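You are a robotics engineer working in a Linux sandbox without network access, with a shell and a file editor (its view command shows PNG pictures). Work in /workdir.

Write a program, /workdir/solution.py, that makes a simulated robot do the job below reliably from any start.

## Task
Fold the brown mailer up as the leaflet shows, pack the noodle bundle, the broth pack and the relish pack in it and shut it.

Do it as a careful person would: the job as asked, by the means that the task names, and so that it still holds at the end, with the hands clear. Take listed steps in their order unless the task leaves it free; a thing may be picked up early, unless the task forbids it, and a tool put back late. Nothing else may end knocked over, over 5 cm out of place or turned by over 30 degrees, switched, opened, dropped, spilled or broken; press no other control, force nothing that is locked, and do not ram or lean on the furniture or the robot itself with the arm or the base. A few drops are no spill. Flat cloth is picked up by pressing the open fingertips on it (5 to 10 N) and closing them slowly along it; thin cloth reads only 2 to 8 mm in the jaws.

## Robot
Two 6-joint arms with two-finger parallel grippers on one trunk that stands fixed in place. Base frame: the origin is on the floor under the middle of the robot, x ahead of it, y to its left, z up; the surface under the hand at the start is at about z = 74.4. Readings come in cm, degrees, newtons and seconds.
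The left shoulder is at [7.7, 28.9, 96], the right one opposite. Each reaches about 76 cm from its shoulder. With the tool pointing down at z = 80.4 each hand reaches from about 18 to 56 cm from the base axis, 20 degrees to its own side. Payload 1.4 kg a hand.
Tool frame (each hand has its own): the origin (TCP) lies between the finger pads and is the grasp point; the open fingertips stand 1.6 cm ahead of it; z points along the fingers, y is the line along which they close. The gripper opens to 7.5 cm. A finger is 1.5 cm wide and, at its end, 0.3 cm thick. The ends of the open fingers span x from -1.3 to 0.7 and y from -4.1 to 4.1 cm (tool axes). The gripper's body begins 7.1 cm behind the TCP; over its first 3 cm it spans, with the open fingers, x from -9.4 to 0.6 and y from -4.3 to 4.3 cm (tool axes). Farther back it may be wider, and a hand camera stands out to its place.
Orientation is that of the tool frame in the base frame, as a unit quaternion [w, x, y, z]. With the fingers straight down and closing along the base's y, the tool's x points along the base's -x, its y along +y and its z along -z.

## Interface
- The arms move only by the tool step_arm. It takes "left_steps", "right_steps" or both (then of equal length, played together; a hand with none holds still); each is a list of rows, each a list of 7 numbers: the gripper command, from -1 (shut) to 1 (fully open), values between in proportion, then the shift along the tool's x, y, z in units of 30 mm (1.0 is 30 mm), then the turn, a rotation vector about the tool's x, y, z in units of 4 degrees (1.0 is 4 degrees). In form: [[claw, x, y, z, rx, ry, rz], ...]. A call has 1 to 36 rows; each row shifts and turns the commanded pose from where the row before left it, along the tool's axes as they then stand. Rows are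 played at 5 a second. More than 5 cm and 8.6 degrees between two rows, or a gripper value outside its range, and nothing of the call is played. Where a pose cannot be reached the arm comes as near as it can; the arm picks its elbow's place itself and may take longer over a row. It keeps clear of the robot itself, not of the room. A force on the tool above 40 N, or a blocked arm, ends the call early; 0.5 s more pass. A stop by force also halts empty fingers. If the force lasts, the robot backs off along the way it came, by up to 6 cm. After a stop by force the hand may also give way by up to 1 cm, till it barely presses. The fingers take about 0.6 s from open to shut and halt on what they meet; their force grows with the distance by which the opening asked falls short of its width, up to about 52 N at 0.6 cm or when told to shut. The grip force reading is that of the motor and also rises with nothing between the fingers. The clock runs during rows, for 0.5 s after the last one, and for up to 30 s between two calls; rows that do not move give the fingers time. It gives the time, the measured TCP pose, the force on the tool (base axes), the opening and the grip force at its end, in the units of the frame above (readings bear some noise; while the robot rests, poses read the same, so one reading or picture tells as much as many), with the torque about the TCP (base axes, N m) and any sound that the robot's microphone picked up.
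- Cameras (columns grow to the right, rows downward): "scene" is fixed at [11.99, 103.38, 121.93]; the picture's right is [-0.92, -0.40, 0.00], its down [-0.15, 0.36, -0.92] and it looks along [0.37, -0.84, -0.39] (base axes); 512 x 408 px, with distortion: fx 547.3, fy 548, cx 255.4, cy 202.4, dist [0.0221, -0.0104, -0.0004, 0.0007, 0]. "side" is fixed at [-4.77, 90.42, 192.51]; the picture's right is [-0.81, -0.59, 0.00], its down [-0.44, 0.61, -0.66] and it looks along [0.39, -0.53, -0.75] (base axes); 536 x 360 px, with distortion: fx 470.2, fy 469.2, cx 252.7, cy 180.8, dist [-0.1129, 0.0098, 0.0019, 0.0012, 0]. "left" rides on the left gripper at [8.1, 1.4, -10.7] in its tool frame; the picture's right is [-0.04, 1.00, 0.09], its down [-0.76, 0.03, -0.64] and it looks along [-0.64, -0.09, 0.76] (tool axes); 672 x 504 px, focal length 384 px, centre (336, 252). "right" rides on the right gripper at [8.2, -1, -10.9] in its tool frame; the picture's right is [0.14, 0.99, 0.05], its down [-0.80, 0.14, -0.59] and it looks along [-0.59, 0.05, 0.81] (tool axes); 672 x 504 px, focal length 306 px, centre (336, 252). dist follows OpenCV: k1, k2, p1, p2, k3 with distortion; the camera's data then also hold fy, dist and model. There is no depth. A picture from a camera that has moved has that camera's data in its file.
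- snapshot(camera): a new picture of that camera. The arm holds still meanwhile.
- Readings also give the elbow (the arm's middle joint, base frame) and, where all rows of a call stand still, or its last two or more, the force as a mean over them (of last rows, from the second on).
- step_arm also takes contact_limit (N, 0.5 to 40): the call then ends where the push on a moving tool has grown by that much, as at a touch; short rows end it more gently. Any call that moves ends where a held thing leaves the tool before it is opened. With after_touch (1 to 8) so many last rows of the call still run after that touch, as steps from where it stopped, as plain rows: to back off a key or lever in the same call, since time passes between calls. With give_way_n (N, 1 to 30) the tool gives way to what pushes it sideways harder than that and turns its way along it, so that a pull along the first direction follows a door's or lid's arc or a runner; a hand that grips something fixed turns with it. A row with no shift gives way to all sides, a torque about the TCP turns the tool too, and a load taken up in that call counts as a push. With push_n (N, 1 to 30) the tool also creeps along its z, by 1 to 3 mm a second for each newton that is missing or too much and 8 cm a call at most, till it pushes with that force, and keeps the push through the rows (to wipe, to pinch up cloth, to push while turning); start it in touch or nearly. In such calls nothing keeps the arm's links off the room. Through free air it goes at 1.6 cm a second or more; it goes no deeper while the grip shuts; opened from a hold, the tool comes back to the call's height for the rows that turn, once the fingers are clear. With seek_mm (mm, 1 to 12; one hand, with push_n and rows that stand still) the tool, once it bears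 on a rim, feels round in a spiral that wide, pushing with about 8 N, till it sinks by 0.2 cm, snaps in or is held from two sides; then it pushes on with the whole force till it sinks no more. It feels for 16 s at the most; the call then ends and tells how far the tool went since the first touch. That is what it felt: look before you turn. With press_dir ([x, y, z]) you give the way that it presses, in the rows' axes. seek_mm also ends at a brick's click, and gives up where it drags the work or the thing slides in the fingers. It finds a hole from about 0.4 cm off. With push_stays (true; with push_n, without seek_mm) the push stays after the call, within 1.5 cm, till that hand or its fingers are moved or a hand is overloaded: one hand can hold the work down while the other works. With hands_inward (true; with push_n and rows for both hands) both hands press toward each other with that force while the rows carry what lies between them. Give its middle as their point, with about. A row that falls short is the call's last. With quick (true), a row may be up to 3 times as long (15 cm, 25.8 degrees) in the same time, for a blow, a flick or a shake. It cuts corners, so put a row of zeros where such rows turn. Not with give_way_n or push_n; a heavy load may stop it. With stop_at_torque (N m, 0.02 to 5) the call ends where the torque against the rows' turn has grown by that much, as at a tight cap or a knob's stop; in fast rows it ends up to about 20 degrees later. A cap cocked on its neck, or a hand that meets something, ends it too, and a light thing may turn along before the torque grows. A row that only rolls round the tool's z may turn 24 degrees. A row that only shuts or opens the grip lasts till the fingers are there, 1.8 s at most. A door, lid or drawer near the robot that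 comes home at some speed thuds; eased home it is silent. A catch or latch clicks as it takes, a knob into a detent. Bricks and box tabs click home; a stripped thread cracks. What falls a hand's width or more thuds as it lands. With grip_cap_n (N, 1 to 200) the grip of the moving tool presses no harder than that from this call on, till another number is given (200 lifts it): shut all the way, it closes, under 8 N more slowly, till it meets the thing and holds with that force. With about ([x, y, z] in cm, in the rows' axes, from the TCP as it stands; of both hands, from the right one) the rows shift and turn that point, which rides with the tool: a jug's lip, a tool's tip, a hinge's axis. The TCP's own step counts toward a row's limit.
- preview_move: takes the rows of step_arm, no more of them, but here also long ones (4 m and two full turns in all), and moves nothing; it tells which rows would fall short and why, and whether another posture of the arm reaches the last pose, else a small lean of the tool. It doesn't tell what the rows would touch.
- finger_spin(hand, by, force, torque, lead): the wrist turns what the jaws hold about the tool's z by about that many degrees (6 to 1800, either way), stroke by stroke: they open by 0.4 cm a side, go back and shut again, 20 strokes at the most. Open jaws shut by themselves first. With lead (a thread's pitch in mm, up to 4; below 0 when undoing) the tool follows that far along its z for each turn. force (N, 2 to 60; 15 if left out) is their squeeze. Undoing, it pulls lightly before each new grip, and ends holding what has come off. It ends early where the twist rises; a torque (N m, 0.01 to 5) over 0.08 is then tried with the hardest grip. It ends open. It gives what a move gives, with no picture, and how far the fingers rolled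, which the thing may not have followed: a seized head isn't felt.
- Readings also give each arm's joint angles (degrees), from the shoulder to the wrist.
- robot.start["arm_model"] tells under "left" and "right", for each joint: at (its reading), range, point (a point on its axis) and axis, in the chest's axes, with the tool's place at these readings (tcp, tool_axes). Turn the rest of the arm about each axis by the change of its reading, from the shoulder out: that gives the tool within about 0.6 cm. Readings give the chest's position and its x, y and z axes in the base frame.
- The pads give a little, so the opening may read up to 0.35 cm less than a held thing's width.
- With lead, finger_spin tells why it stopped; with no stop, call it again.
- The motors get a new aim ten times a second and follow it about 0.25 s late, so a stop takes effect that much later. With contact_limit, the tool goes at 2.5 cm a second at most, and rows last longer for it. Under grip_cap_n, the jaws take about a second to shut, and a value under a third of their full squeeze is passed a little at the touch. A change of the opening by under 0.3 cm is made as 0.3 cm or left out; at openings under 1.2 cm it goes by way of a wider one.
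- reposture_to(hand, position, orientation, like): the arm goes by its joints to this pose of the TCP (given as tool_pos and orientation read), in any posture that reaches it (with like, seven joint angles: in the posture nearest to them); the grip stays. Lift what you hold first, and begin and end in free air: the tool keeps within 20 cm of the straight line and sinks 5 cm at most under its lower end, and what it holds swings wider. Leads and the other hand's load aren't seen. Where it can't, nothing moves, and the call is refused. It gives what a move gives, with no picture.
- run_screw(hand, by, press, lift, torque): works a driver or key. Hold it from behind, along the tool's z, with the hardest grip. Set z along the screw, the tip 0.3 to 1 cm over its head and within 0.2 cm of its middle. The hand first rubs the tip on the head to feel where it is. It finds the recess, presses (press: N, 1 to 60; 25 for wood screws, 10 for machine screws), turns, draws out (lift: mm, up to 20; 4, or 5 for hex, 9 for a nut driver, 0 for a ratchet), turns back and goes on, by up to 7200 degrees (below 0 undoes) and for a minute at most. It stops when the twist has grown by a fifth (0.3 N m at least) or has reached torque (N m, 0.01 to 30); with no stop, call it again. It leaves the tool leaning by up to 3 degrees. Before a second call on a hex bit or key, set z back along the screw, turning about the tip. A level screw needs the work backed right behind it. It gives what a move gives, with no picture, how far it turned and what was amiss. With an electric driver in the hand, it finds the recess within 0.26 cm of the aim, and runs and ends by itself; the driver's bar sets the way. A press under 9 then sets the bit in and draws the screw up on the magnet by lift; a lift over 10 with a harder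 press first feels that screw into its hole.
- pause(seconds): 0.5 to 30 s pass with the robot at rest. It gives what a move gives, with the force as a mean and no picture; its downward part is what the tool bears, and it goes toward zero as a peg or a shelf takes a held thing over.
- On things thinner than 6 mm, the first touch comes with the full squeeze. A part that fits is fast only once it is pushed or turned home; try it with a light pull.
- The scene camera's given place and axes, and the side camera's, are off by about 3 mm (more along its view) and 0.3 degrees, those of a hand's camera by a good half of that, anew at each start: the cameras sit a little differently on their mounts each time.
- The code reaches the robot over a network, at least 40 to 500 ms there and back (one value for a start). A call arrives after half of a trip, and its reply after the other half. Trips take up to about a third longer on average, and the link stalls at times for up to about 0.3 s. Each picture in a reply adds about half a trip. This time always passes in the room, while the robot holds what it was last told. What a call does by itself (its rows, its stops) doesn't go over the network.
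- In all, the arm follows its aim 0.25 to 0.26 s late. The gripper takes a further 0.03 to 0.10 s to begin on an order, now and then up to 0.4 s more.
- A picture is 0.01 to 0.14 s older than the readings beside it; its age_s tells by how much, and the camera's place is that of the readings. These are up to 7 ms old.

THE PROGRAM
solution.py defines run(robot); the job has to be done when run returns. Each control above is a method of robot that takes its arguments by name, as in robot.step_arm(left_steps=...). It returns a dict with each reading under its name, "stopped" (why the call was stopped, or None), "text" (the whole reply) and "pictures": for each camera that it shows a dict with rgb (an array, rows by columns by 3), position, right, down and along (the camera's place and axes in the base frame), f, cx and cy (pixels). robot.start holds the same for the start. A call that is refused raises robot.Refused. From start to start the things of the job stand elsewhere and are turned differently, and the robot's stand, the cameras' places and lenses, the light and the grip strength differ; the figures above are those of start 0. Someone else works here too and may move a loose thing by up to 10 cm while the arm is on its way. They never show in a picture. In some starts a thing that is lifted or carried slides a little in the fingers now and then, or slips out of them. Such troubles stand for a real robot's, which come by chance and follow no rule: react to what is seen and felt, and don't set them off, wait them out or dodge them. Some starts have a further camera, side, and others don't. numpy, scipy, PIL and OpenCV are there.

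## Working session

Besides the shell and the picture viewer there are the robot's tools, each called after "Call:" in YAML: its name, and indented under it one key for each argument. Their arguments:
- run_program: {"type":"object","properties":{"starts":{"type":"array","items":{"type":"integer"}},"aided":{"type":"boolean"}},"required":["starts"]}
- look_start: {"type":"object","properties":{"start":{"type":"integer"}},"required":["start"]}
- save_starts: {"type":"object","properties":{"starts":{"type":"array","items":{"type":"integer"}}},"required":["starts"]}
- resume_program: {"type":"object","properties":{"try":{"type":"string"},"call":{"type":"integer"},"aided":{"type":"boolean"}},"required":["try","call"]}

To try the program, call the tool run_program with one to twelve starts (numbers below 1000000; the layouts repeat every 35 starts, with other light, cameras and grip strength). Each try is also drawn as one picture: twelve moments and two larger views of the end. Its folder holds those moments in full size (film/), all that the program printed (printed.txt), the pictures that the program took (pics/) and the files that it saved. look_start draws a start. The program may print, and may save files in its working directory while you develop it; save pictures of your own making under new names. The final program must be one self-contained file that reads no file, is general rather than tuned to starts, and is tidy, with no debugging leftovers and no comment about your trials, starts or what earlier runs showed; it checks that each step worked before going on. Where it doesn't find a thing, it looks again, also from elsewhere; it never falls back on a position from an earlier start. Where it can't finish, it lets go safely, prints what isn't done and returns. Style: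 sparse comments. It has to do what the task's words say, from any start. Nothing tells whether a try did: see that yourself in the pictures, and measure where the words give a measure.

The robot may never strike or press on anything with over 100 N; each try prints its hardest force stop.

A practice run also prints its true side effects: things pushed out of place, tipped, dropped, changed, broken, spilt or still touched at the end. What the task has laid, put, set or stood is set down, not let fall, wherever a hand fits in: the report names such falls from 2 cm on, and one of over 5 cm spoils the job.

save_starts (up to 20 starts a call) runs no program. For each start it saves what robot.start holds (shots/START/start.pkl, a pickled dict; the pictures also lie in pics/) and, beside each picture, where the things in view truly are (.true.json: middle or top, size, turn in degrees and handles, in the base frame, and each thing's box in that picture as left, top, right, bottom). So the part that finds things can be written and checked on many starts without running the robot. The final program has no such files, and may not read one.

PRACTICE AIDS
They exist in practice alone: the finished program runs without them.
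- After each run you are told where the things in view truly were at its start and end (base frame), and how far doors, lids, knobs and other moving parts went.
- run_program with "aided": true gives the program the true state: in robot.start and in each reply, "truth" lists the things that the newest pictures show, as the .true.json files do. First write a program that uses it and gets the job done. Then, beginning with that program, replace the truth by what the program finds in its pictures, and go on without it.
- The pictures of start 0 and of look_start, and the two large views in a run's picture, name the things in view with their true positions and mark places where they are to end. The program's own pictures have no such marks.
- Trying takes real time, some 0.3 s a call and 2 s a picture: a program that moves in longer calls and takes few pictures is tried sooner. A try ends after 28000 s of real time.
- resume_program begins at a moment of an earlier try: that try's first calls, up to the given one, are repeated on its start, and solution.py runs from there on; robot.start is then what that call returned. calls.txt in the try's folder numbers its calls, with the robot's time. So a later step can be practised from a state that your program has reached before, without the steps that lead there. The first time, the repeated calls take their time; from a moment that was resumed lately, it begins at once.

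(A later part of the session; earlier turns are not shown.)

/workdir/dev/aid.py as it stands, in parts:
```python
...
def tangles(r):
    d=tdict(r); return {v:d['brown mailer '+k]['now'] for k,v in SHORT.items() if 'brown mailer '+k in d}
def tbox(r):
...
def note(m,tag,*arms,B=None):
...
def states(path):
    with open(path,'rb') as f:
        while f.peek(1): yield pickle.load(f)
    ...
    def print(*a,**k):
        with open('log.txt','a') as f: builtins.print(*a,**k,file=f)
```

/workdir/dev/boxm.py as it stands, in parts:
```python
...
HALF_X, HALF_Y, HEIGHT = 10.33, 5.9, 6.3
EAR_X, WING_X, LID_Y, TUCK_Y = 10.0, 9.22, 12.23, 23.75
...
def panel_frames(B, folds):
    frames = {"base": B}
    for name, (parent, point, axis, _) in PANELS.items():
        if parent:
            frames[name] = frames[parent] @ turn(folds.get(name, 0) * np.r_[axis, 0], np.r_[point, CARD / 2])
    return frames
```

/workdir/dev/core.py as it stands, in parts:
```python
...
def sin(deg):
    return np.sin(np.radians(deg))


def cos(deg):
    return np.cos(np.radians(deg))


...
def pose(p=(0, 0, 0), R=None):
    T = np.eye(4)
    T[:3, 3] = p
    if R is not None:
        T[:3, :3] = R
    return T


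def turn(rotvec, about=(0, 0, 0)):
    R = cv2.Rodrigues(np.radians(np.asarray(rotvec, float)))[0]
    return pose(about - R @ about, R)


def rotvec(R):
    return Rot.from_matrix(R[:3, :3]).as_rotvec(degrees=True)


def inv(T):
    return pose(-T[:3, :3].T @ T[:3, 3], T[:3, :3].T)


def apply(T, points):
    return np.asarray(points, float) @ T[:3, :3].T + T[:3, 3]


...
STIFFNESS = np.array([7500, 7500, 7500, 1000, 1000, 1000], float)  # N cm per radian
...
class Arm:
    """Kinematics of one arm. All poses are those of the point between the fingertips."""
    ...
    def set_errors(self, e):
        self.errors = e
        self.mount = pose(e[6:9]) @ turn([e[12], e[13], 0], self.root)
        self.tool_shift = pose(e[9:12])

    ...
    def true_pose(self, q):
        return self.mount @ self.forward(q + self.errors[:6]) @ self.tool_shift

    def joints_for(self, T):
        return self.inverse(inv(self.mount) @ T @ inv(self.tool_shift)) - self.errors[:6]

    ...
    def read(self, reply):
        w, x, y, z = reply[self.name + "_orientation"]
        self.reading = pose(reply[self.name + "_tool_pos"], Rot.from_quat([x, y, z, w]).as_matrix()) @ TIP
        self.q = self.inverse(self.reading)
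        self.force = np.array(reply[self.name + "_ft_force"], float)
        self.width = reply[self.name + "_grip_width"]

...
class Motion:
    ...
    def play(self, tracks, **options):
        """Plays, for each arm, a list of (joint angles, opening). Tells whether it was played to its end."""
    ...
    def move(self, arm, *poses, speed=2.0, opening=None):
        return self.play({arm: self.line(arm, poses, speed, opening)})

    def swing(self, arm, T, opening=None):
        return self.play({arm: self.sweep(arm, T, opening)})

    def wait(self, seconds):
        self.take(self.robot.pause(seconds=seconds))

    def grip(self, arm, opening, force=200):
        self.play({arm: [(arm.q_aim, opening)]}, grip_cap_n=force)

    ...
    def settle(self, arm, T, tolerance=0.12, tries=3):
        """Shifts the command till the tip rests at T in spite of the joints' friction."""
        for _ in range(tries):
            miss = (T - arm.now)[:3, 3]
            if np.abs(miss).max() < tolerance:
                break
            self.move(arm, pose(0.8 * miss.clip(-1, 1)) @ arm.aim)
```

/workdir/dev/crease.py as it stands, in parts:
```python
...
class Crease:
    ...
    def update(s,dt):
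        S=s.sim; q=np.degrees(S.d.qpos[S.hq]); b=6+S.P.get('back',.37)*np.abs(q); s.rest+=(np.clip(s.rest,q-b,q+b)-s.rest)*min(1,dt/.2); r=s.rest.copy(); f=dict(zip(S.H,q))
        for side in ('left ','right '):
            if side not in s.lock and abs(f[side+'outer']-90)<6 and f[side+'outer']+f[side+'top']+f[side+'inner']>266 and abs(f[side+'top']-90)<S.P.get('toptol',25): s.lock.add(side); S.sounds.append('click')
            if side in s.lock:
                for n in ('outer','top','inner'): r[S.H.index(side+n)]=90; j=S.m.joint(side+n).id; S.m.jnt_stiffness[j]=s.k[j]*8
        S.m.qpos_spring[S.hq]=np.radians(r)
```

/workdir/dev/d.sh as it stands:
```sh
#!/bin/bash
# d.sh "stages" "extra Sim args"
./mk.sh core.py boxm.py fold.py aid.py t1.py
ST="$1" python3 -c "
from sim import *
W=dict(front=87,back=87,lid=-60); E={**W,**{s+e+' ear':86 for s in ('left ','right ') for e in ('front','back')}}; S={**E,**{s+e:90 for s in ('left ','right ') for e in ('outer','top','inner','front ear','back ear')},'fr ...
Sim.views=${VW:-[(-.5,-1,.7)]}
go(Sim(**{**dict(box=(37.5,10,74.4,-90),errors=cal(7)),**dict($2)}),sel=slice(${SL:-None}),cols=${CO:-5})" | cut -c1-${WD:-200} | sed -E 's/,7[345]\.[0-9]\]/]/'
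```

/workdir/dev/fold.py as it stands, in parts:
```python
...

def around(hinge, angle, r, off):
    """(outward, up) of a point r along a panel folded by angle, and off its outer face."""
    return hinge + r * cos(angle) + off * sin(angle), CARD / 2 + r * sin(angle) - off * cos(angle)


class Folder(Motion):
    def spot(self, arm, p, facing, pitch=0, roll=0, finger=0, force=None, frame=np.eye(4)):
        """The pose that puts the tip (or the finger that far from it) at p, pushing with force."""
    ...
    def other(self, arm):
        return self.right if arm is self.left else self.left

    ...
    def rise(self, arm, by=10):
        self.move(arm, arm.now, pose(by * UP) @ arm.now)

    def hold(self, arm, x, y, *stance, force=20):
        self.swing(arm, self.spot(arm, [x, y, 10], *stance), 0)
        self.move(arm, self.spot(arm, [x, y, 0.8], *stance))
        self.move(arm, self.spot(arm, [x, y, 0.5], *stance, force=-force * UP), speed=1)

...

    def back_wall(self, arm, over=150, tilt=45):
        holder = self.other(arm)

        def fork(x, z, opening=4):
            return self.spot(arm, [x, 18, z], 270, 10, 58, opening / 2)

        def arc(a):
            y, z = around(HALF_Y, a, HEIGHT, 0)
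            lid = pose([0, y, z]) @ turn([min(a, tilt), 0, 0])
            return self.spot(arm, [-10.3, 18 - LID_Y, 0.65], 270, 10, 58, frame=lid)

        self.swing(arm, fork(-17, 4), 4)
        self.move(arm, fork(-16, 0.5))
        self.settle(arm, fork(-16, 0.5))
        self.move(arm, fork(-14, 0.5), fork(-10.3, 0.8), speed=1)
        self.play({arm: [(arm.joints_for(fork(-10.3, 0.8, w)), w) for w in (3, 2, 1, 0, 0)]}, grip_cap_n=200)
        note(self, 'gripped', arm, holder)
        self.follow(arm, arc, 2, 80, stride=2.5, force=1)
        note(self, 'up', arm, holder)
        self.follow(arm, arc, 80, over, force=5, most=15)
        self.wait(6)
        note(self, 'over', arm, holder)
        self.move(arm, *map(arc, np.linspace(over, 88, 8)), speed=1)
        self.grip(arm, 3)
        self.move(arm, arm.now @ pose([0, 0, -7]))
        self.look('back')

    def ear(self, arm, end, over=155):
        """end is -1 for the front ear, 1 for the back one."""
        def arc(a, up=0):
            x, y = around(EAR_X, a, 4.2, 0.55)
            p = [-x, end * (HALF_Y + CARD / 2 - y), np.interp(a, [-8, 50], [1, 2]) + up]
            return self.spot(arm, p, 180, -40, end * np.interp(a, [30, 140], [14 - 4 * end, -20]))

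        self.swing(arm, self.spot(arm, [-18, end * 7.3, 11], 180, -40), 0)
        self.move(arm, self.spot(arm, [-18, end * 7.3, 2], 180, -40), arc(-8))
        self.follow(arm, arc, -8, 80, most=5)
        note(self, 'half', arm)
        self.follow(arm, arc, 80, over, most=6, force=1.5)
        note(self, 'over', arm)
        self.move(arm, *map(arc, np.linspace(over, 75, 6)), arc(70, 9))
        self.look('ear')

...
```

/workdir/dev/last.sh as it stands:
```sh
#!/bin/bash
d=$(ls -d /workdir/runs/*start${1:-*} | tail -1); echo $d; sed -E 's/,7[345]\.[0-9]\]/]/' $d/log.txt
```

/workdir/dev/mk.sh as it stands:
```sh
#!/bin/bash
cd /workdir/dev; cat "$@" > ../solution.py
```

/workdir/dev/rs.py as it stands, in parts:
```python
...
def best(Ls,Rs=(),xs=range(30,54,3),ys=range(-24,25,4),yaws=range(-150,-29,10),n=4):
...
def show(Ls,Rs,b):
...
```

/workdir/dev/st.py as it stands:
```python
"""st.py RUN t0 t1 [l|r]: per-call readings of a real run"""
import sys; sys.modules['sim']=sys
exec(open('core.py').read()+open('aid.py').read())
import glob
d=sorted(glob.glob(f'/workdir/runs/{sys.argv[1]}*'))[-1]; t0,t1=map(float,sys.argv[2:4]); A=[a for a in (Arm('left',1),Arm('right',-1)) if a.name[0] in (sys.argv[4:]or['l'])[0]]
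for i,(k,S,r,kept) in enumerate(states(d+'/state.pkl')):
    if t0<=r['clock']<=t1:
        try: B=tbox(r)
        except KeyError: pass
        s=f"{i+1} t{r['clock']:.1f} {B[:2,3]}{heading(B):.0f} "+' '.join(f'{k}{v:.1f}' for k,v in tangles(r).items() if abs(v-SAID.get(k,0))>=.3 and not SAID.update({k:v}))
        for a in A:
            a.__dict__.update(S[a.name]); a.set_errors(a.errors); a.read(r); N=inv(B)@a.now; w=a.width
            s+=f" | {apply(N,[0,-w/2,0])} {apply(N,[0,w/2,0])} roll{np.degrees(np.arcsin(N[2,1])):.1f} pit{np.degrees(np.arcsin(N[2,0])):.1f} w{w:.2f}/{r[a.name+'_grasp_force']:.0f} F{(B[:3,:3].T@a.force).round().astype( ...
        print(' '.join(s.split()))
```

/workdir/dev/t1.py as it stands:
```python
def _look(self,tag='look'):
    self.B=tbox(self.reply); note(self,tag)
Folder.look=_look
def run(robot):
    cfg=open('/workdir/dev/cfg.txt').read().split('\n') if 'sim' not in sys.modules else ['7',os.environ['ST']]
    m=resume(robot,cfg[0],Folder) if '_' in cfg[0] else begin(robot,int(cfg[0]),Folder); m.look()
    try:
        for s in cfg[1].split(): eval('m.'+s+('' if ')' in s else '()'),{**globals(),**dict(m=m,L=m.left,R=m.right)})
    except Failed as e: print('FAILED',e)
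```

Call:
resume_program:
  try: "027_start7"
  call: 61
  aided: true

```text
start 7: the program ran to its end; ended at 185 s after 30 calls; force stops 0; side effects: kit box front is still touched; kit box left dust is still touched; picture: runs/028_start7/film.png
truly, at the start (base frame, cm): brown mailer middle [38.1, 10.5, 75.0], turned -102.0 degrees; noodle bundle middle [30.3, -18.6, 75.7], turned -50.0 degrees; brown mailer inside top [38.5, 10.4, 75.1], turned -102.0 degrees; broth pack middle [52.0, 48.5, 75.6], turned 17.0 degrees; relish pack middle [38.9, -39.1, 75.6], turned -151.0 degrees; brown mailer right inner wall middle [33.7, -9.5, 75.0], turned to 0.0 degrees (shut 90.0, open 0.0); brown mailer right wall top middle [34.5, -6.1, 75.0], turned to 0.0 degrees (shut 90.0, open 0.0); brown mailer right outer wall middle [35.2, -2.7, 75.0], turned to -0.0 degrees (shut 90.0, open 0.0); brown mailer right front ear middle [26.7, 0.0, 75.0], turned to -0.0 degrees (shut 90.0, open 0.0); brown mailer right back ear middle [44.1, -3.8, 75.0], turned to 0.0 degrees (shut 90.0, open 0.0); brown mailer front wall middle [29.3, 12.4, 75.0], turned to 0.0 degrees (shut 90.0, open 0.0); brown mailer left front ear middle [32.1, 24.7, 75.0], turned to -0.0 degrees (shut 90.0, open 0.0); brown mailer left outer wall middle [41.0, 23.6, 75.0], turned to -0.0 degrees (shut 90.0, open 0.0); brown mailer right lid wing middle [53.2, -4.7, 75.0], turned to 0.0 degrees (shut 90.0, open 0.0); brown mailer left wall top middle [41.7, 27.0, 75.0], turned to 0.0 degrees (shut 90.0, open 0.0); brown mailer back wall middle [47.0, 8.5, 75.0], turned to -0.0 degrees (shut 90.0, open 0.0)
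truly, at the end (base frame, cm): brown mailer middle [30.7, 9.6, 75.0], turned -69.0 degrees; noodle bundle middle [30.3, -18.6, 75.7], turned -50.0 degrees; brown mailer inside top [31.1, 9.8, 75.1], turned -69.0 degrees; broth pack middle [52.0, 48.5, 75.6], turned 17.0 degrees; relish pack middle [38.9, -39.1, 75.6], turned -151.0 degrees; brown mailer left lid wing middle [39.1, 25.0, 84.0], turned to 30.8 degrees (shut 90.0, open 0.0); brown mailer front wall middle [25.7, 7.7, 78.1], turned to 99.9 degrees (shut 90.0, open 0.0); brown mailer right front ear middle [30.2, -4.1, 78.0], turned to -1.4 degrees (shut 90.0, open 0.0); brown mailer left back ear middle [33.9, 24.4, 76.7], turned to 0.2 degrees (shut 90.0, open 0.0); brown mailer right outer wall middle [35.6, -2.9, 75.0], turned to 0.8 degrees (shut 90.0, open 0.0); brown mailer lid middle [44.1, 14.9, 83.3], turned to 20.2 degrees (shut 90.0, open 0.0); brown mailer right wall top middle [36.9, -6.2, 75.1], turned to 0.1 degrees (shut 90.0, open 0.0); brown mailer back wall middle [38.6, 12.7, 76.8], turned to 34.6 degrees (shut 90.0, open 0.0); brown mailer tuck flap middle [48.7, 16.6, 90.2], turned to 0.1 degrees (shut 90.0, open 0.0); brown mailer right back ear middle [43.1, 0.9, 76.7], turned to 0.0 degrees (shut 90.0, open 0.0); brown mailer right inner wall middle [38.1, -9.4, 75.1], turned to -0.0 degrees (shut 90.0, open 0.0)
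truly, parts that move: brown mailer right inner wall turns from 90 (shut) to 0 (open) degrees: 0 at the start, 0 to 0 on the way, -0 at the end; brown mailer right wall top turns from 90 (shut) to 0 (open) degrees: 0 at the start, 0 to 0.1 on the way, 0.1 at the end; brown mailer right outer wall turns from 90 (shut) to 0 (open) degrees: -0 at the start, -0 to 2.5 on the way, 0.8 at the end; brown mailer right front ear turns from 90 (shut) to 0 (open) degrees: -0 at the start, -11.9 to -0 on the way, -1.4 at the end; brown mailer right back ear turns from 90 (shut) to 0 (open) degrees: 0 at the start, 0 to 0 on the way, 0 at the end; brown mailer front wall turns from 90 (shut) to 0 (open) degrees: 0 at the start, 0 to 141.7 on the way, 99.9 at the end; brown mailer left front ear turns from 90 (shut) to 0 (open) degrees: -0 at the start, -11.9 to -0 on the way, -1 at the end; brown mailer left outer wall turns from 90 (shut) to 0 (open) degrees: -0 at the start, -0 to 0.2 on the way, 0.1 at the end
```

```bash
cd /workdir/dev && ./last.sh; python3 st.py 028 150 186 lr | sed -E 's/\] \[[^]]*\] roll/] roll/g' | cut -c1-190
```

```text
/workdir/runs/028_start7
resumed 0.00999999999999801
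look t140 box[35.7,11.0]-76/0 F84 LFe-1 Lw14
held t150 box[35.6,11.0]-76/0 F89 RFe-1 |r [ 6.2 -5.9 0.9] F[ 0 0 15] w0.22/55
gripped t157 box[35.6,11.0]-76/0 Lw32 |l [-10. 18.1 0.9] F[ 1 -3 1] w0.22/54 |r [ 6.2 -5.9 0.9] F[-1 0 14] w0.22/55
up t172 box[34.6,11.0,77.1]-73/21 F111 B13 RFe-2 Ro2 lid17 Lw30 |l [-9.6 13.6 10.2] F[-4 10 5] w0.22/55 |r [ 6.2 -5.5 -1.2] F[ 1 -1 17] w0.22/55
  !! 184 left hand out of reach, approached as far as the arm can: row 2 (row 2: the arm would meet the robot's body; short by 0.5 cm and 1.0 degrees)
FAILED a move fell short
6 t151.1 [35.6 11. ]-76 F89.4 LFe-1.0 RFe-1.0 Lw13.7 | [-14.72 18.11 7.4 ] roll-57.5 pit5.3 w3.98/0 F[0 1 0] | [ 6.19 -5.8 0.91] roll0.0 pit-9.8 w0.22/55 F[ 0 0 15]
7 t152.3 [35.6 11. ]-76 | [-13.94 18.24 4.11] roll-57.6 pit4.6 w3.98/0 F[ 0 -1 1] | [ 6.19 -5.8 0.91] roll0.0 pit-9.8 w0.22/55 F[ 0 -2 16]
8 t153.4 [35.6 11. ]-76 | [-13.93 18.04 3.79] roll-57.6 pit4.9 w3.98/0 F[-1 1 0] | [ 6.19 -5.8 0.91] roll0.0 pit-9.8 w0.22/55 F[ 0 -1 16]
9 t155.5 [35.6 11. ]-76 Lw21.2 | [-8.69 18.06 3.72] roll-57.4 pit5.5 w3.98/0 F[-2 1 2] | [ 6.21 -5.78 0.91] roll0.0 pit-9.8 w0.22/55 F[ 0 0 14]
10 t157.4 [35.6 11. ]-76 Ro0.5 lid0.7 Lw32.2 | [-9.96 18.12 1.03] roll-57.6 pit4.8 w0.22/54 F[ 1 -3 1] | [ 6.16 -5.81 0.91] roll-0.0 pit-9.8 w0.22/55 F[-1 0 14]
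11 t159.1 [35.6 11. ]-76 F92.9 B5.0 lid6.5 Lw31.5 | [-9.94 17.6 3.71] roll-55.5 pit-9.4 w0.22/55 F[-1 3 -1] | [ 6.16 -5.82 0.58] roll-0.0 pit-9.8 w0.22/55 F[ 1 0 20]
12 t160.7 [35.5 11. ]-75 F96.7 B9.0 Ro1.5 lid12.1 | [-9.75 16.77 5.99] roll-48.7 pit-22.7 w0.22/55 F[-2 3 0] | [ 6.13 -5.81 0.18] roll0.1 pit-9.7 w0.22/55 F[ 0 0 18]
13 t162.4 [35.4 11. ]-75 F100.1 B11.5 Ro2.2 lid20.0 Lw31.2 | [-9.74 15.46 7.98] roll-39.1 pit-36.4 w0.22/55 F[0 4 1] | [ 6.16 -5.74 -0.12] roll0.2 pit-9.7 w0.22/55 F[ 0 -1 18]
14 t163.8 [35.2 11. ]-75 F105.3 B12.2 RFe-1.4 lid20.4 | [-9.74 14.59 9.27] roll-34.5 pit-42.3 w0.22/55 F[1 3 2] | [ 6.19 -5.59 -0.72] roll0.1 pit-9.8 w0.22/55 F[ 1 -1 19]
15 t165.3 [35. 11.]-74 F109.6 RFe-1.8 lid18.6 Lw30.9 | [-9.65 13.81 10.15] roll-33.0 pit-44.4 w0.22/55 F[0 6 2] | [ 6.17 -5.52 -1.1 ] roll0.3 pit-9.9 w0.22/56 F[ 0 -1 19]
16 t166.6 [34.9 11. ]-74 F110.7 | [-9.61 13.56 10.31] roll-32.7 pit-44.9 w0.22/55 F[-1 6 2] | [ 6.18 -5.48 -1.2 ] roll0.4 pit-9.8 w0.22/55 F[ 1 0 19]
17 t167.8 [34.9 11. ]-74 lid18.3 | [-9.61 13.49 10.25] roll-32.9 pit-44.6 w0.22/55 F[-2 7 4] | [ 6.19 -5.48 -1.2 ] roll0.5 pit-9.9 w0.22/54 F[ 1 -1 19]
18 t169.1 [34.7 11. ]-74 RFe-2.1 lid17.8 | [-9.55 13.59 10.2 ] roll-33.5 pit-44.0 w0.22/55 F[-3 8 2] | [ 6.2 -5.42 -1.22] roll0.5 pit-9.8 w0.22/55 F[ 0 -1 18]
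19 t170.2 [34.6 11. ]-73 F111.5 lid16.9 Lw30.4 | [-9.54 13.51 10.3 ] roll-34.2 pit-43.6 w0.22/55 F[-3 8 5] | [ 6.2 -5.41 -1.23] roll0.7 pit-9.9 w0.22/55 F[-1 -1 17]
20 t171.2 [34.6 11. ]-73 B12.7 | [-9.52 13.51 10.25] roll-34.0 pit-43.8 w0.22/56 F[-5 9 5] | [ 6.2 -5.41 -1.23] roll0.7 pit-9.9 w0.22/55 F[ 1 -1 18]
21 t172.3 [34.6 11. ]-73 | [-9.52 13.51 10.25] roll-34.0 pit-43.8 w0.22/55 F[-4 10 5] | [ 6.2 -5.42 -1.23] roll0.7 pit-9.9 w0.22/55 F[ 1 -1 17]
22 t173.7 [34.5 11. ]-73 B13.3 lid17.9 | [-9.63 13.39 10.48] roll-31.9 pit-45.9 w0.22/55 F[-2 8 4] | [ 6.2 -5.38 -1.19] roll0.7 pit-9.8 w0.22/55 F[ 0 -1 19]
23 t174.9 [34.5 11. ]-72 | [-9.57 13.3 10.44] roll-32.1 pit-45.6 w0.22/55 F[-3 9 5] | [ 6.17 -5.45 -1.19] roll0.9 pit-9.8 w0.22/55 F[ 0 -1 18]
24 t176.3 [34.4 11. ]-72 | [-9.63 13.08 10.22] roll-32.8 pit-44.7 w0.22/55 F[-4 11 5] | [ 6.19 -5.44 -1.2 ] roll0.9 pit-9.7 w0.22/55 F[ 1 -1 19]
25 t177.5 [33.2 10.5]-72 F113.4 B13.7 RFe-2.6 lid16.2 | [-9.58 13.39 9.84] roll-35.1 pit-42.0 w0.22/55 F[-2 11 4] | [ 6.22 -5.34 -1.1 ] roll3.7 pit-9.6 w0.22/55 F[ 1 -2 18]
26 t178.8 [32.3 10.1]-71 F113.9 B14.6 | [-9.65 13.49 9.48] roll-35.9 pit-40.7 w0.22/55 F[-3 12 5] | [ 6.16 -5.36 -0.92] roll5.8 pit-9.4 w0.23/55 F[ 1 -3 20]
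27 t180.1 [31.3 9.7]-70 F112.0 B18.8 | [-9.74 13.62 8.98] roll-35.9 pit-39.4 w0.22/55 F[-1 12 4] | [ 6.09 -5.41 -0.54] roll7.9 pit-9.3 w0.23/55 F[ 1 -4 21]
28 t181.6 [30.7 9.6]-69 F99.9 B46.2 RFe-1.4 Ro0.8 lid2.5 | [-9.85 12.68 8.86] roll-35.6 pit-37.5 w0.22/55 F[-4 12 3] | [ 6.11 -5.49 0.89] roll8.9 pit-9.0 w0.25/55 F[ 2 -3 19]
29 t183.1 [30.7 9.6]-69 B35.3 lid19.2 Lw30.8 | [-9.96 13.04 8.15] roll-30.6 pit-43.0 w0.22/55 F[-1 10 9] | [ 6.11 -5.49 0.88] roll8.9 pit-9.0 w0.25/55 F[ 1 -3 22]
30 t184.4 [30.7 9.6]-69 B34.6 lid20.2 | [-9.98 13.03 8.03] roll-30.4 pit-43.2 w0.22/55 F[-1 8 9] | [ 6.11 -5.49 0.89] roll8.9 pit-9.0 w0.25/55 F[ 0 -4 17]
```

```bash
cd /workdir/dev && python3 - <<'EOF'
s=open('fold.py').read()
a=s.index("    def back_wall"); b=s.index("    def ear(")
s=s[:a]+'''    def back_wall(self, arm, over=148, tilt=45):
        holder = self.other(arm)

        def fork(x, z, opening=4):
            return self.spot(arm, [x, 18, z], 270, 10, 58, opening / 2)

        def arc(a, load=0.0):
            y, z = around(HALF_Y, a, HEIGHT, 0)
            lid = pose([0, y, z]) @ turn([min(a, tilt), 0, 0])
            force = load * (moment(20, a) + moment(18.4, a - min(a, tilt))) / HEIGHT * np.array([0, -sin(a), cos(a)])
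            return self.spot(arm, [-10.3, 18 - LID_Y, 0.65], 270, 10, 58, force=force, frame=lid)

        self.swing(arm, fork(-17, 4), 4)
        self.hold(holder, 6, -1.8, 180, -22, force=23)
        self.move(arm, fork(-16, 0.5))
        self.settle(arm, fork(-16, 0.5))
        self.move(arm, fork(-14, 0.5), fork(-10.3, 0.8), speed=1)
        self.play({arm: [(arm.joints_for(fork(-10.3, 0.8, w)), w) for w in (3, 2, 1, 0, 0)]}, grip_cap_n=200)
        note(self, 'gripped', arm, holder)
        for part in np.split(np.linspace(3, over, 48), 6):
            self.move(arm, *[arc(a, 1) for a in part], speed=1)
            note(self, 'up %.0f' % part[-1], arm)
        self.wait(6)
        note(self, 'over', arm, holder)
        self.move(arm, *map(arc, np.linspace(over, 88, 8)), speed=1)
        self.grip(arm, 3)
        self.move(arm, arm.now @ pose([0, 0, -7]))
        self.rise(holder)
        self.look('back')

'''+s[b:]
s=s.replace('''def around(''','''def moment(length, angle):
    """What it takes, in N cm, to bend a crease of this length on to this angle."""
    return 1.35 * length * np.radians(min(angle, 7 + 0.38 * angle))


def around(''')
open('fold.py','w').write(s)
EOF
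./d.sh "back_wall(L)" "box=(35.7,11,74.8,-76),folds={'front':84,'left wing':14}"
```

```text
look t1 box[35.7,11.0]-76/0 F84 Lw14
gripped t18 box[35.7,10.9]-76/0 Lw32 |l [-10.9 18.1 1.1] F[-1 0 1] w0.28/0 |r [-4.7 -3.1 -1.7] F[ 0 -1 20] L:left wing R:base
up 25 t20 box[35.6,10.8]-77/0 B20 lid4 |l [-10.9 16.8 5.8] F[ 0 1 -1] w0.28/0 L:left wing R:base
up 49 t22 box[35.5,10.6]-78/0 B45 lid0 |l [-10.9 13.7 9.6] F[ 1 1 -1] w0.28/0 L:left wing R:base
up 74 t24 box[35.5,10.5]-78/0 B66 lid-19 |l [-10.9 11.5 10.9] F[-1 3 -1] w0.26/0 L:left wing R:base
up 99 t26 box[35.6,10.3]-77/0 B85 lid-37 |l [-10.9 9.1 11.3] F[1 5 4] w0.26/0 L:left wing R:base
up 123 t28 box[35.7,10.0]-76/0 B110 lid-63 Lw30 |l [-11. 6.3 10.6] F[3 5 3] w0.27/0 L:left wing R:base
up 148 t30 box[35.8,9.7]-76/0 B136 LBe-6 RBe-6 lid-90 Lw29 |l [-11. 4.1 8.8] F[-8 -1 12] w0.26/0 L:left wing R:base
over t33 box[36.0,9.5]-76/0 lid-89 |l [-11.1 4. 8.8] F[-10 1 10] w0.26/0 |r [-4.9 -3. -1.7] F[2 0 8] L:left wing R:base
back t42 box[36.3,9.6]-74/0 B76 LBe-0 RBe-0 lid-54 Lw15 L:left wing R:base
```

```bash
cd /workdir/dev && printf '027_start7\nback_wall(L)' > cfg.txt; ./mk.sh core.py boxm.py fold.py aid.py t1.py
```

```text
(no output)
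```

Call:
resume_program:
  try: "027_start7"
  call: 61
  aided: true

```text
start 7: the program ran to its end; ended at 189 s after 19 calls; force stops 0; side effects: kit box front is still touched; picture: runs/029_start7/film.png
truly, at the start (base frame, cm): brown mailer middle [38.1, 10.5, 75.0], turned -102.0 degrees; noodle bundle middle [30.3, -18.6, 75.7], turned -50.0 degrees; brown mailer inside top [38.5, 10.4, 75.1], turned -102.0 degrees; broth pack middle [52.0, 48.5, 75.6], turned 17.0 degrees; relish pack middle [38.9, -39.1, 75.6], turned -151.0 degrees; brown mailer right inner wall middle [33.7, -9.5, 75.0], turned to 0.0 degrees (shut 90.0, open 0.0); brown mailer right wall top middle [34.5, -6.1, 75.0], turned to 0.0 degrees (shut 90.0, open 0.0); brown mailer right outer wall middle [35.2, -2.7, 75.0], turned to -0.0 degrees (shut 90.0, open 0.0); brown mailer right front ear middle [26.7, 0.0, 75.0], turned to -0.0 degrees (shut 90.0, open 0.0); brown mailer right back ear middle [44.1, -3.8, 75.0], turned to 0.0 degrees (shut 90.0, open 0.0); brown mailer front wall middle [29.3, 12.4, 75.0], turned to 0.0 degrees (shut 90.0, open 0.0); brown mailer left front ear middle [32.1, 24.7, 75.0], turned to -0.0 degrees (shut 90.0, open 0.0); brown mailer left outer wall middle [41.0, 23.6, 75.0], turned to -0.0 degrees (shut 90.0, open 0.0); brown mailer right lid wing middle [53.2, -4.7, 75.0], turned to 0.0 degrees (shut 90.0, open 0.0); brown mailer left wall top middle [41.7, 27.0, 75.0], turned to 0.0 degrees (shut 90.0, open 0.0); brown mailer back wall middle [47.0, 8.5, 75.0], turned to -0.0 degrees (shut 90.0, open 0.0)
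truly, at the end (base frame, cm): brown mailer middle [36.2, 11.4, 77.6], turned -72.0 degrees; noodle bundle middle [30.3, -18.6, 75.7], turned -50.0 degrees; brown mailer inside top [36.6, 11.5, 77.5], turned -72.0 degrees; broth pack middle [52.0, 48.5, 75.6], turned 17.0 degrees; relish pack middle [38.9, -39.1, 75.6], turned -151.0 degrees; brown mailer front wall middle [31.9, 10.0, 83.2], turned to 80.5 degrees (shut 90.0, open 0.0); brown mailer left front ear middle [28.1, 22.0, 83.1], turned to -1.0 degrees (shut 90.0, open 0.0); brown mailer left outer wall middle [32.1, 24.2, 77.6], turned to 0.0 degrees (shut 90.0, open 0.0); brown mailer left wall top middle [31.0, 27.6, 77.6], turned to 0.1 degrees (shut 90.0, open 0.0); brown mailer left inner wall middle [30.0, 30.8, 77.6], turned to -0.0 degrees (shut 90.0, open 0.0); brown mailer left back ear middle [40.3, 25.9, 75.2], turned to 0.2 degrees (shut 90.0, open 0.0); brown mailer back wall middle [44.2, 13.9, 75.2], turned to 29.7 degrees (shut 90.0, open 0.0); brown mailer left lid wing middle [49.3, 27.5, 76.3], turned to 14.8 degrees (shut 90.0, open 0.0); brown mailer right front ear middle [35.7, -2.0, 83.1], turned to -1.0 degrees (shut 90.0, open 0.0); brown mailer right outer wall middle [40.2, -1.5, 77.6], turned to 0.1 degrees (shut 90.0, open 0.0); brown mailer lid middle [52.7, 16.6, 75.7], turned to -1.8 degrees (shut 90.0, open 0.0)
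truly, parts that move: brown mailer right inner wall turns from 90 (shut) to 0 (open) degrees: 0 at the start, 0 to 0 on the way, -0 at the end; brown mailer right wall top turns from 90 (shut) to 0 (open) degrees: 0 at the start, 0 to 0 on the way, 0 at the end; brown mailer right outer wall turns from 90 (shut) to 0 (open) degrees: -0 at the start, -0 to 0.1 on the way, 0.1 at the end; brown mailer right front ear turns from 90 (shut) to 0 (open) degrees: -0 at the start, -1 to -0 on the way, -1 at the end; brown mailer right back ear turns from 90 (shut) to 0 (open) degrees: 0 at the start, 0 to 0 on the way, 0 at the end; brown mailer front wall turns from 90 (shut) to 0 (open) degrees: 0 at the start, 0 to 84.1 on the way, 80.5 at the end; brown mailer left front ear turns from 90 (shut) to 0 (open) degrees: -0 at the start, -1 to -0 on the way, -1 at the end; brown mailer left outer wall turns from 90 (shut) to 0 (open) degrees: -0 at the start, -0 to 0.1 on the way, 0 at the end
```

```bash
cd /workdir/dev && ./last.sh
```

```text
/workdir/runs/029_start7
resumed 0.00999999999999801
look t140 box[35.7,11.0]-76/0 F84 LFe-1 Lw14
gripped t158 box[35.7,11.0]-76/0 RFe-1 lid1 Lw32 |l [-10. 18.1 1. ] F[ 0 -1 1] w0.22/55 |r [-5.2 -2. -0. ] F[ 1 0 25]
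up 25 t160 box[35.7,11.0]-75/0 B19 lid7 Lw31 |l [-9.9 16.9 5.4] F[ 1 5 -3] w0.22/54
up 49 t163 box[35.7,11.0]-75/0 B46 lid1 |l [-9.9 13.9 9.2] F[ 1 4 -3] w0.22/55
up 74 t165 box[35.7,11.1]-75/0 B60 lid-10 |l [-9.8 12.1 10.3] F[ 2 6 -3] w0.22/55
up 99 t168 box[35.7,11.2]-73/0 B69 lid-14 |l [-9.9 10.6 10.8] F[ 0 7 -1] w0.22/55
up 123 t170 box[35.6,11.2]-73/0 B73 |l [-9.9 9.7 10.8] F[-1 7 7] w0.22/55
up 148 t173 box[35.6,11.2]-73/0 B66 lid0 Lw30 |l [-10. 9.9 10.4] F[ 0 8 13] w0.22/55
over t180 box[35.6,11.2]-73/0 |l [-10. 9.9 10.4] F[ 1 7 13] w0.22/55 |r [-5.2 -1.9 -0. ] F[ 1 -3 26]
back t189 box[36.2,11.4,77.6]-72/25 F81 B30 lid-2 Lw15
```

```bash
cd /workdir/dev && python3 st.py 029 158 190 l | sed -E 's/\] \[[^]]*\] roll/] roll/g' | cut -c1-190; cat > /tmp/q.py <<'EOF'
import sys; sys.modules['sim']=sys
exec(open('core.py').read()+open('boxm.py').read()+open('fold.py').read()+open('aid.py').read())
import glob
for d in sorted(glob.glob('/workdir/runs/*/state.pkl')):
    A=[tangles(s[2]) for s in states(d)]; o={}
    for a in A:
        for k,v in a.items(): o[k]=(min(v,o.get(k,(0,0))[0]),max(v,o.get(k,(0,0))[1]))
    print(d[14:17],{k:v for k,v in o.items() if v[0]<-5 or v[1]>100})
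EOF
./py /tmp/q.py; grep -ho "[LR]Fe-[0-9][0-9]" ../runs/0{0,1}*/{log,printed}.txt 2>/dev/null | sort | uniq -c | tail -8; ls ../runs/029_start7/film
```

```text
9 t160.3 [35.7 11. ]-75 F84.1 B19.3 LFe-1.0 RFe-1.0 lid6.6 Lw31.4 | [-9.89 16.86 5.47] roll-50.2 pit-20.1 w0.22/54 F[ 1 5 -3]
10 t162.7 [35.7 11. ]-75 B45.6 lid0.9 | [-9.86 13.86 9.27] roll-36.0 pit-40.4 w0.22/55 F[ 1 4 -3]
11 t165.2 [35.7 11.1]-75 B60.0 lid-10.0 Lw31.7 | [-9.76 11.99 10.34] roll-33.7 pit-42.1 w0.22/55 F[ 2 6 -3]
12 t167.7 [35.7 11.2]-73 B68.8 lid-14.1 Lw31.3 | [-9.81 10.51 10.83] roll-30.5 pit-45.0 w0.22/55 F[ 0 7 -1]
13 t170.2 [35.6 11.2]-73 B73.4 Lw30.7 | [-9.84 9.62 10.88] roll-27.3 pit-48.8 w0.22/55 F[-1 7 7]
14 t172.7 [35.6 11.2]-73 B65.5 lid0.3 Lw30.0 | [-9.99 9.77 10.45] roll-22.4 pit-54.6 w0.22/55 F[ 0 8 13]
15 t179.6 [35.6 11.2]-73 | [-9.97 9.78 10.45] roll-22.4 pit-54.6 w0.22/55 F[ 1 7 13]
16 t182.8 [35.6 11.2]-73 B63.4 lid-10.9 Lw31.6 | [-9.86 11.64 10.61] roll-31.5 pit-43.8 w0.22/55 F[ 1 1 -5]
17 t184.1 [35.6 11.2]-73 B56.7 lid1.0 Lw25.6 | [-8.88 9.96 11.55] roll-34.8 pit-40.5 w3.02/1 F[0 0 0]
18 t185.8 [35.6 11.2]-73 B30.2 lid-1.6 Lw14.8 | [-14.55 8.21 14.64] roll-35.3 pit-39.8 w3.01/0 F[0 2 0]
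19 t189.1 [36.2 11.4]-72 F80.7 B29.7 | [-14.45 7.68 12.18] roll-35.2 pit-39.9 w3.01/0 F[0 0 0]
021 {'F': (0, 103.6)}
022 {'F': (0, 161.4), 'LFe': (-78.8, 0.0), 'RFe': (-78.8, 0.0)}
023 {'F': (0.0, 129.6), 'RFe': (-6.6, 141.9)}
024 {}
025 {'F': (0.0, 139.5)}
026 {'F': (0, 139.8), 'LFe': (-5.8, 0), 'RFe': (-5.7, 0)}
027 {'F': (0, 141.7), 'LFe': (-11.9, -0.0), 'RFe': (-11.9, 0.0), 'lid': (-9.5, 6.6)}
028 {'F': (0, 113.9)}
029 {'lid': (-14.1, 6.6)}
00_138s.png
01_146s.png
02_146s.png
03_154s.png
04_154s.png
05_163s.png
06_163s.png
07_173s.png
08_173s.png
09_183s.png
10_183s.png
11_189s.png
```

```bash
cd /workdir/dev && cat > wr.py <<'EOF'
"""wr.py RUN t0 t1 l|r: wrench (box axes, about the tip) that the joint deflections imply"""
import sys; sys.modules['sim']=sys
exec(open('core.py').read()+open('boxm.py').read()+open('fold.py').read()+open('aid.py').read())
import glob
np.set_printoptions(precision=1)
d=sorted(glob.glob(f'/workdir/runs/{sys.argv[1]}*'))[-1]; t0,t1=map(float,sys.argv[2:4]); a=Arm('left',1) if sys.argv[4]=='l' else Arm('right',-1)
for k,S,r,kept in states(d+'/state.pkl'):
    if t0<=r['clock']<=t1:
        B=tbox(r); a.__dict__.update(S[a.name]); a.set_errors(a.errors); a.read(r); T=inv(B)@a.now
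        J=np.array([np.r_[(U:=inv(B)@a.true_pose(a.q+.1*e))[:3,3]-T[:3,3],np.radians(rotvec(U@inv(T)))] for e in np.eye(6)])/np.radians(.1)
        w=np.linalg.solve(J,np.radians(a.q_aim-a.q)*STIFFNESS)
        print(r['clock'],'q',a.q.round(),'lead',a.q_aim-a.q,'F',w[:3].round(),'M',w[3:].round(),'cam',apply(T,[8.1,1.4,-12.3]))
EOF
./py wr.py 029 162 174 l; python3 -c "
import cv2,numpy as np
cv2.imwrite('/tmp/a.png',np.hstack([cv2.imread(f'/workdir/runs/029_start7/film/0{i}_173s.png')[:,60:580] for i in (7,8)]))"
```

```text
162.7 q [-14.  25. 122.   1.  32. -17.] lead [-0.1 -0.9 -0.1  3.5 -1.5  0.6] F [-3. -2.  6.] M [-55.  68. -64.] cam [-22.3   5.8   9.1]
165.2 q [-14.  19. 128.   0.  33. -18.] lead [-0.2 -0.6  0.4  7.3 -3.   1.6] F [-6. -3.  7.] M [-116.   69. -126.] cam [-22.3   4.1  10.1]
167.7 q [-14.  14. 134.  -3.  34. -19.] lead [ 0.2  0.4  1.4 10.8 -3.1  2.6] F [-5. -4.  4.] M [-143.   53. -136.] cam [-22.5   2.9  10.4]
170.2 q [-14.  10. 140.  -9.  34. -20.] lead [ 0.4  1.7  3.3 13.3 -1.   2.9] F [-4. -8. -3.] M [-67.   1. -30.] cam [-22.6   2.2   9.9]
172.7 q [-14.  10. 144. -18.  34. -21.] lead [ 0.5  3.7  4.4 15.4  1.9  3.1] F [ -2.  -6. -12.] M [-57. -64. -21.] cam [-22.8   2.6   8.7]
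```

View /tmp/a.png

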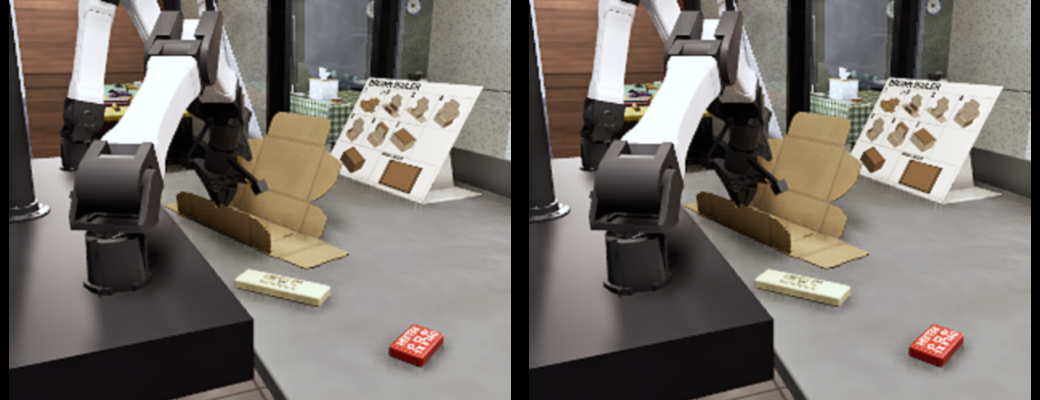

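```bash
cd /workdir/dev && cat > /tmp/q.py <<'EOF'
from rs import *
def arc(a,w):
    F0=panel_frames(np.eye(4),{'left wing':32})['left wing']; F=panel_frames(np.eye(4),{'back':a,'lid':-min(10,a/5),'left wing':np.interp(a,[0,60],[32,w])})['left wing']
    return F@inv(F0)@S([-10.3,18,.8],270,10,58)
H=[S([6,-1.8,.3],180,-22)]
P=[S([-14.6,19.3,0],270,-5,0,3.75),S([-7.3,19.3,.3],270,-5,-25,-3.75)]
for w in (0,-8,8):
    Ls=[S([-16,18,.5],270,10,58,2)]+[arc(a,w) for a in (0,30,60,100,125,146)]
    b=best(Ls,H,n=3); print(w,b,show(Ls,H,b[0][1:4])); print(best(P+Ls,H,n=3),[apply(T,[10,0,-13])[2].round(1) for T in Ls[3:]])
for y in (8,4,0,-4,-8): print(y,show(P+Ls,[],(34,y,-70)),show(P+Ls,[],(34,y,-55)))
EOF
./py /tmp/q.py | sed 's/np.float64//g'
```

```text
0 [(10, 51, -20, -60, 'l6J4'), (8, 48, -24, -60, 'r0J6'), (7, 51, -16, -50, 'r0J6')]  41/J5 24/J3 46/J5 40/J4 33/J4 22/J4 10/J4 | 13/J6 | 15 11 10 7 -0 -2 -1
[(-6, 39, 12, -70, 'l1J3'), (-8, 36, 8, -80, 'l2J4'), (-9, 33, 8, -80, 'l8J7')] [(4.2), (4.6), (3.7), (2.4)]
-8 [(17, 42, -24, -70, 'l6J4'), (16, 51, -16, -60, 'l6J4'), (14, 48, -20, -60, 'r0J6')]  39/J5 31/J3 40/J5 31/J4 35/J4 28/J4 17/J4 | 22/J6 | 15 11 11 8 0 -2 -1
[(-14, 48, 4, -30, 'l1J4'), (-15, 45, 8, -50, 'l1J3'), (-15, 42, 20, -70, 'l1J3')] [(2.8), (4.6), (4.6), (4.0)]
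8 [(7, 51, -24, -60, 'r0J6'), (5, 48, -24, -60, 'l6J4'), (2, 51, -20, -50, 'r0J6')]  42/J3 12/J3 51/J2 48/J4 34/J4 20/J4 7/J4 | 7/J6 | 15 11 10 6 -0 -2 -0
[(-14, 39, 16, -70, 'l2J4'), (-15, 45, 8, -50, 'l1J3'), (-15, 42, 20, -70, 'l1J3')] [(5.6), (4.6), (2.8), (0.9)]
8  45/J4 16/J4 30/J4 30/J5 21/J5 11/J5 11/J3 -47/J4 -160/J2 | |  54/J4 22/J4 30/J5 30/J5 23/J5 17/J5 -8/J3 -147/J2 -149/J2 | |
4  44/J4 9/J4 30/J5 29/J5 22/J5 15/J5 8/J3 -57/J4 -164/J2 | |  53/J4 18/J4 29/J5 31/J5 27/J5 20/J3 -15/J4 -100/J4 -95/J4 | |
0  42/J4 -7/J4 29/J5 30/J5 25/J5 20/J5 8/J3 -51/J4 -87/J4 | |  52/J4 13/J4 30/J5 33/J5 32/J5 18/J3 -14/J4 -65/J4 -73/J4 | |
-4  39/J4 -12/J4 30/J5 31/J5 29/J5 25/J5 6/J4 -40/J4 -71/J4 | |  50/J4 7/J4 32/J5 36/J5 32/J3 12/J4 -9/J4 -40/J4 -55/J4 | |
-8  35/J4 -20/J3 31/J5 33/J5 33/J5 31/J5 6/J4 -28/J4 -55/J4 | |  47/J4 -2/J4 36/J5 39/J5 30/J4 9/J4 -4/J4 -25/J7 -39/J4 | |
```

```bash
cd /workdir/dev && cat > /tmp/q.py <<'EOF'
from rs import *
def arc(b,ab,x=-4,pitch=-10):
    y,z=around(-HALF_Y,b,2*HALF_Y,0)
    return S([x,0,.9],180,pitch,frame=pose([0,-y,z])@turn([90-ab,0,0]))
for pitch in (-10,-25):
  for x in (-4,-7):
    P=[S([x,-12.2,0],180,-10,0,-3.75),S([x,-5,.3],180,-10,48,3.75)]
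    Ls=P+[arc(b,ab,x,pitch) for b,ab in ((0,90),(45,80),(85,80),(110,100),(125,115),(143,133))]
    H=[S([-6,10,.3],180,-25)]
    for n in (8,7):
        b=best(Ls[:n],H,n=3,yaws=range(-120,30,10)); print(pitch,x,n,b,show(Ls,H,b[0][1:4]))
    for b in ((34,8,-70),(34,8,-50),(36,4,-35)): print('   ',b,show(Ls,H,b))
EOF
./py /tmp/q.py
```

```text
-10 -4 8 [(13, 33, 0, -40, 'r0J4'), (10, 33, -4, -40, 'r0J6'), (8, 36, -4, -40, 'r0J4')]  17/J7 41/J5 25/J7 41/J4 38/J4 38/J4 32/J4 18/J4 | 13/J4 | 1 -3 0 -3 -3 -2 -1 2
-10 -4 7 [(15, 36, -4, -50, 'l6J4'), (15, 33, 4, -50, 'l0J7'), (15, 33, 0, -50, 'l0J7')]  26/J7 39/J5 35/J7 39/J4 34/J4 27/J4 15/J4 -17/J4 | 17/J6 | 2 -3 2 -1 -2 -2 -1 2
    (34, 8, -70)  16/J7 24/J4 27/J7 44/J7 46/J4 22/J4 -4/J4 -43/J4 | 33/J4 | 7 -4 4 3 -2 -2 -2 -0
    (34, 8, -50)  18/J7 40/J5 27/J7 44/J7 45/J4 32/J4 17/J4 -10/J4 | -13/J3 | 2 -3 1 -0 -3 -2 -1 3
    (36, 4, -35)  30/J7 40/J5 37/J7 42/J4 39/J4 37/J4 30/J4 15/J4 | -23/J3 | -3 -5 -3 -5 -4 -3 0 5
-10 -7 8 [(9, 33, 0, -40, 'l0J7'), (9, 33, -4, -40, 'l0J7'), (8, 36, -4, -40, 'r0J4')]  9/J7 41/J5 16/J7 36/J7 40/J4 40/J4 34/J4 21/J4 | 13/J4 | 3 -1 3 -0 0 1 2 3
-10 -7 7 [(17, 36, -4, -50, 'r0J6'), (12, 36, -8, -50, 'r0J6'), (11, 39, -8, -50, 'r0J6')]  19/J7 39/J5 27/J7 42/J4 38/J4 31/J4 20/J4 -4/J4 | 17/J6 | 5 -2 4 1 1 1 1 3
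    (34, 8, -70)  12/J7 25/J4 23/J7 41/J7 47/J4 24/J4 0/J4 -41/J4 | 33/J4 | 7 -2 4 5 1 1 0 2
    (34, 8, -50)  11/J7 41/J5 20/J7 39/J7 46/J4 33/J4 19/J4 -5/J4 | -13/J3 | 4 -1 2 3 -0 0 2 5
    (36, 4, -35)  21/J7 40/J5 28/J7 45/J4 41/J4 39/J4 33/J4 18/J4 | -23/J3 | -1 -2 -1 -2 -1 -1 3 7
-25 -4 8 [(17, 36, -4, -50, 'r0J6'), (12, 36, -8, -50, 'r0J6'), (11, 39, -8, -50, 'r0J6')]  26/J7 39/J5 22/J7 40/J7 58/J4 51/J4 42/J4 24/J4 | 17/J6 | 2 -3 4 3 1 -0 1 3
-25 -4 7 [(24, 36, 0, -60, 'l2J7'), (24, 36, -4, -60, 'l2J7'), (20, 36, -8, -60, 'r0J6')]  24/J7 35/J4 24/J7 42/J7 61/J4 44/J4 27/J4 -14/J4 | 26/J4 | 5 -4 4 4 -0 -1 1 4
    (34, 8, -70)  16/J7 24/J4 20/J7 37/J3 52/J3 36/J4 13/J4 -31/J4 | 33/J4 | 7 -4 4 5 -0 -0 0 3
    (34, 8, -50)  18/J7 40/J5 15/J7 35/J7 47/J3 50/J4 35/J4 12/J4 | -13/J3 | 2 -3 2 3 -1 -1 2 5
    (36, 4, -35)  30/J7 40/J5 22/J7 40/J7 56/J3 58/J4 53/J4 40/J4 | -23/J3 | -3 -5 -1 -0 -2 -2 2 6
-25 -7 8 [(15, 36, -4, -50, 'l2J7'), (12, 36, -8, -50, 'r0J6'), (11, 39, -8, -50, 'r0J6')]  19/J7 39/J5 15/J7 35/J7 60/J4 53/J4 44/J4 26/J4 | 17/J6 | 5 -2 5 6 3 2 3 6
-25 -7 7 [(19, 39, -4, -60, 'r0J4'), (19, 39, -8, -60, 'r0J6'), (19, 36, 0, -60, 'l0J7')]  30/J7 31/J4 30/J7 46/J7 60/J4 42/J4 24/J4 -16/J4 | 19/J4 | 6 -2 5 6 3 2 3 5
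    (34, 8, -70)  12/J7 25/J4 16/J7 32/J3 47/J3 36/J4 13/J4 -31/J4 | 33/J4 | 7 -2 5 7 3 3 3 5
    (34, 8, -50)  11/J7 41/J5 8/J7 30/J7 41/J3 49/J4 35/J4 12/J4 | -13/J3 | 4 -1 3 5 2 2 5 7
    (36, 4, -35)  21/J7 40/J5 12/J7 33/J7 49/J3 52/J3 53/J4 39/J4 | -23/J3 | -1 -2 -0 2 1 1 4 8
```

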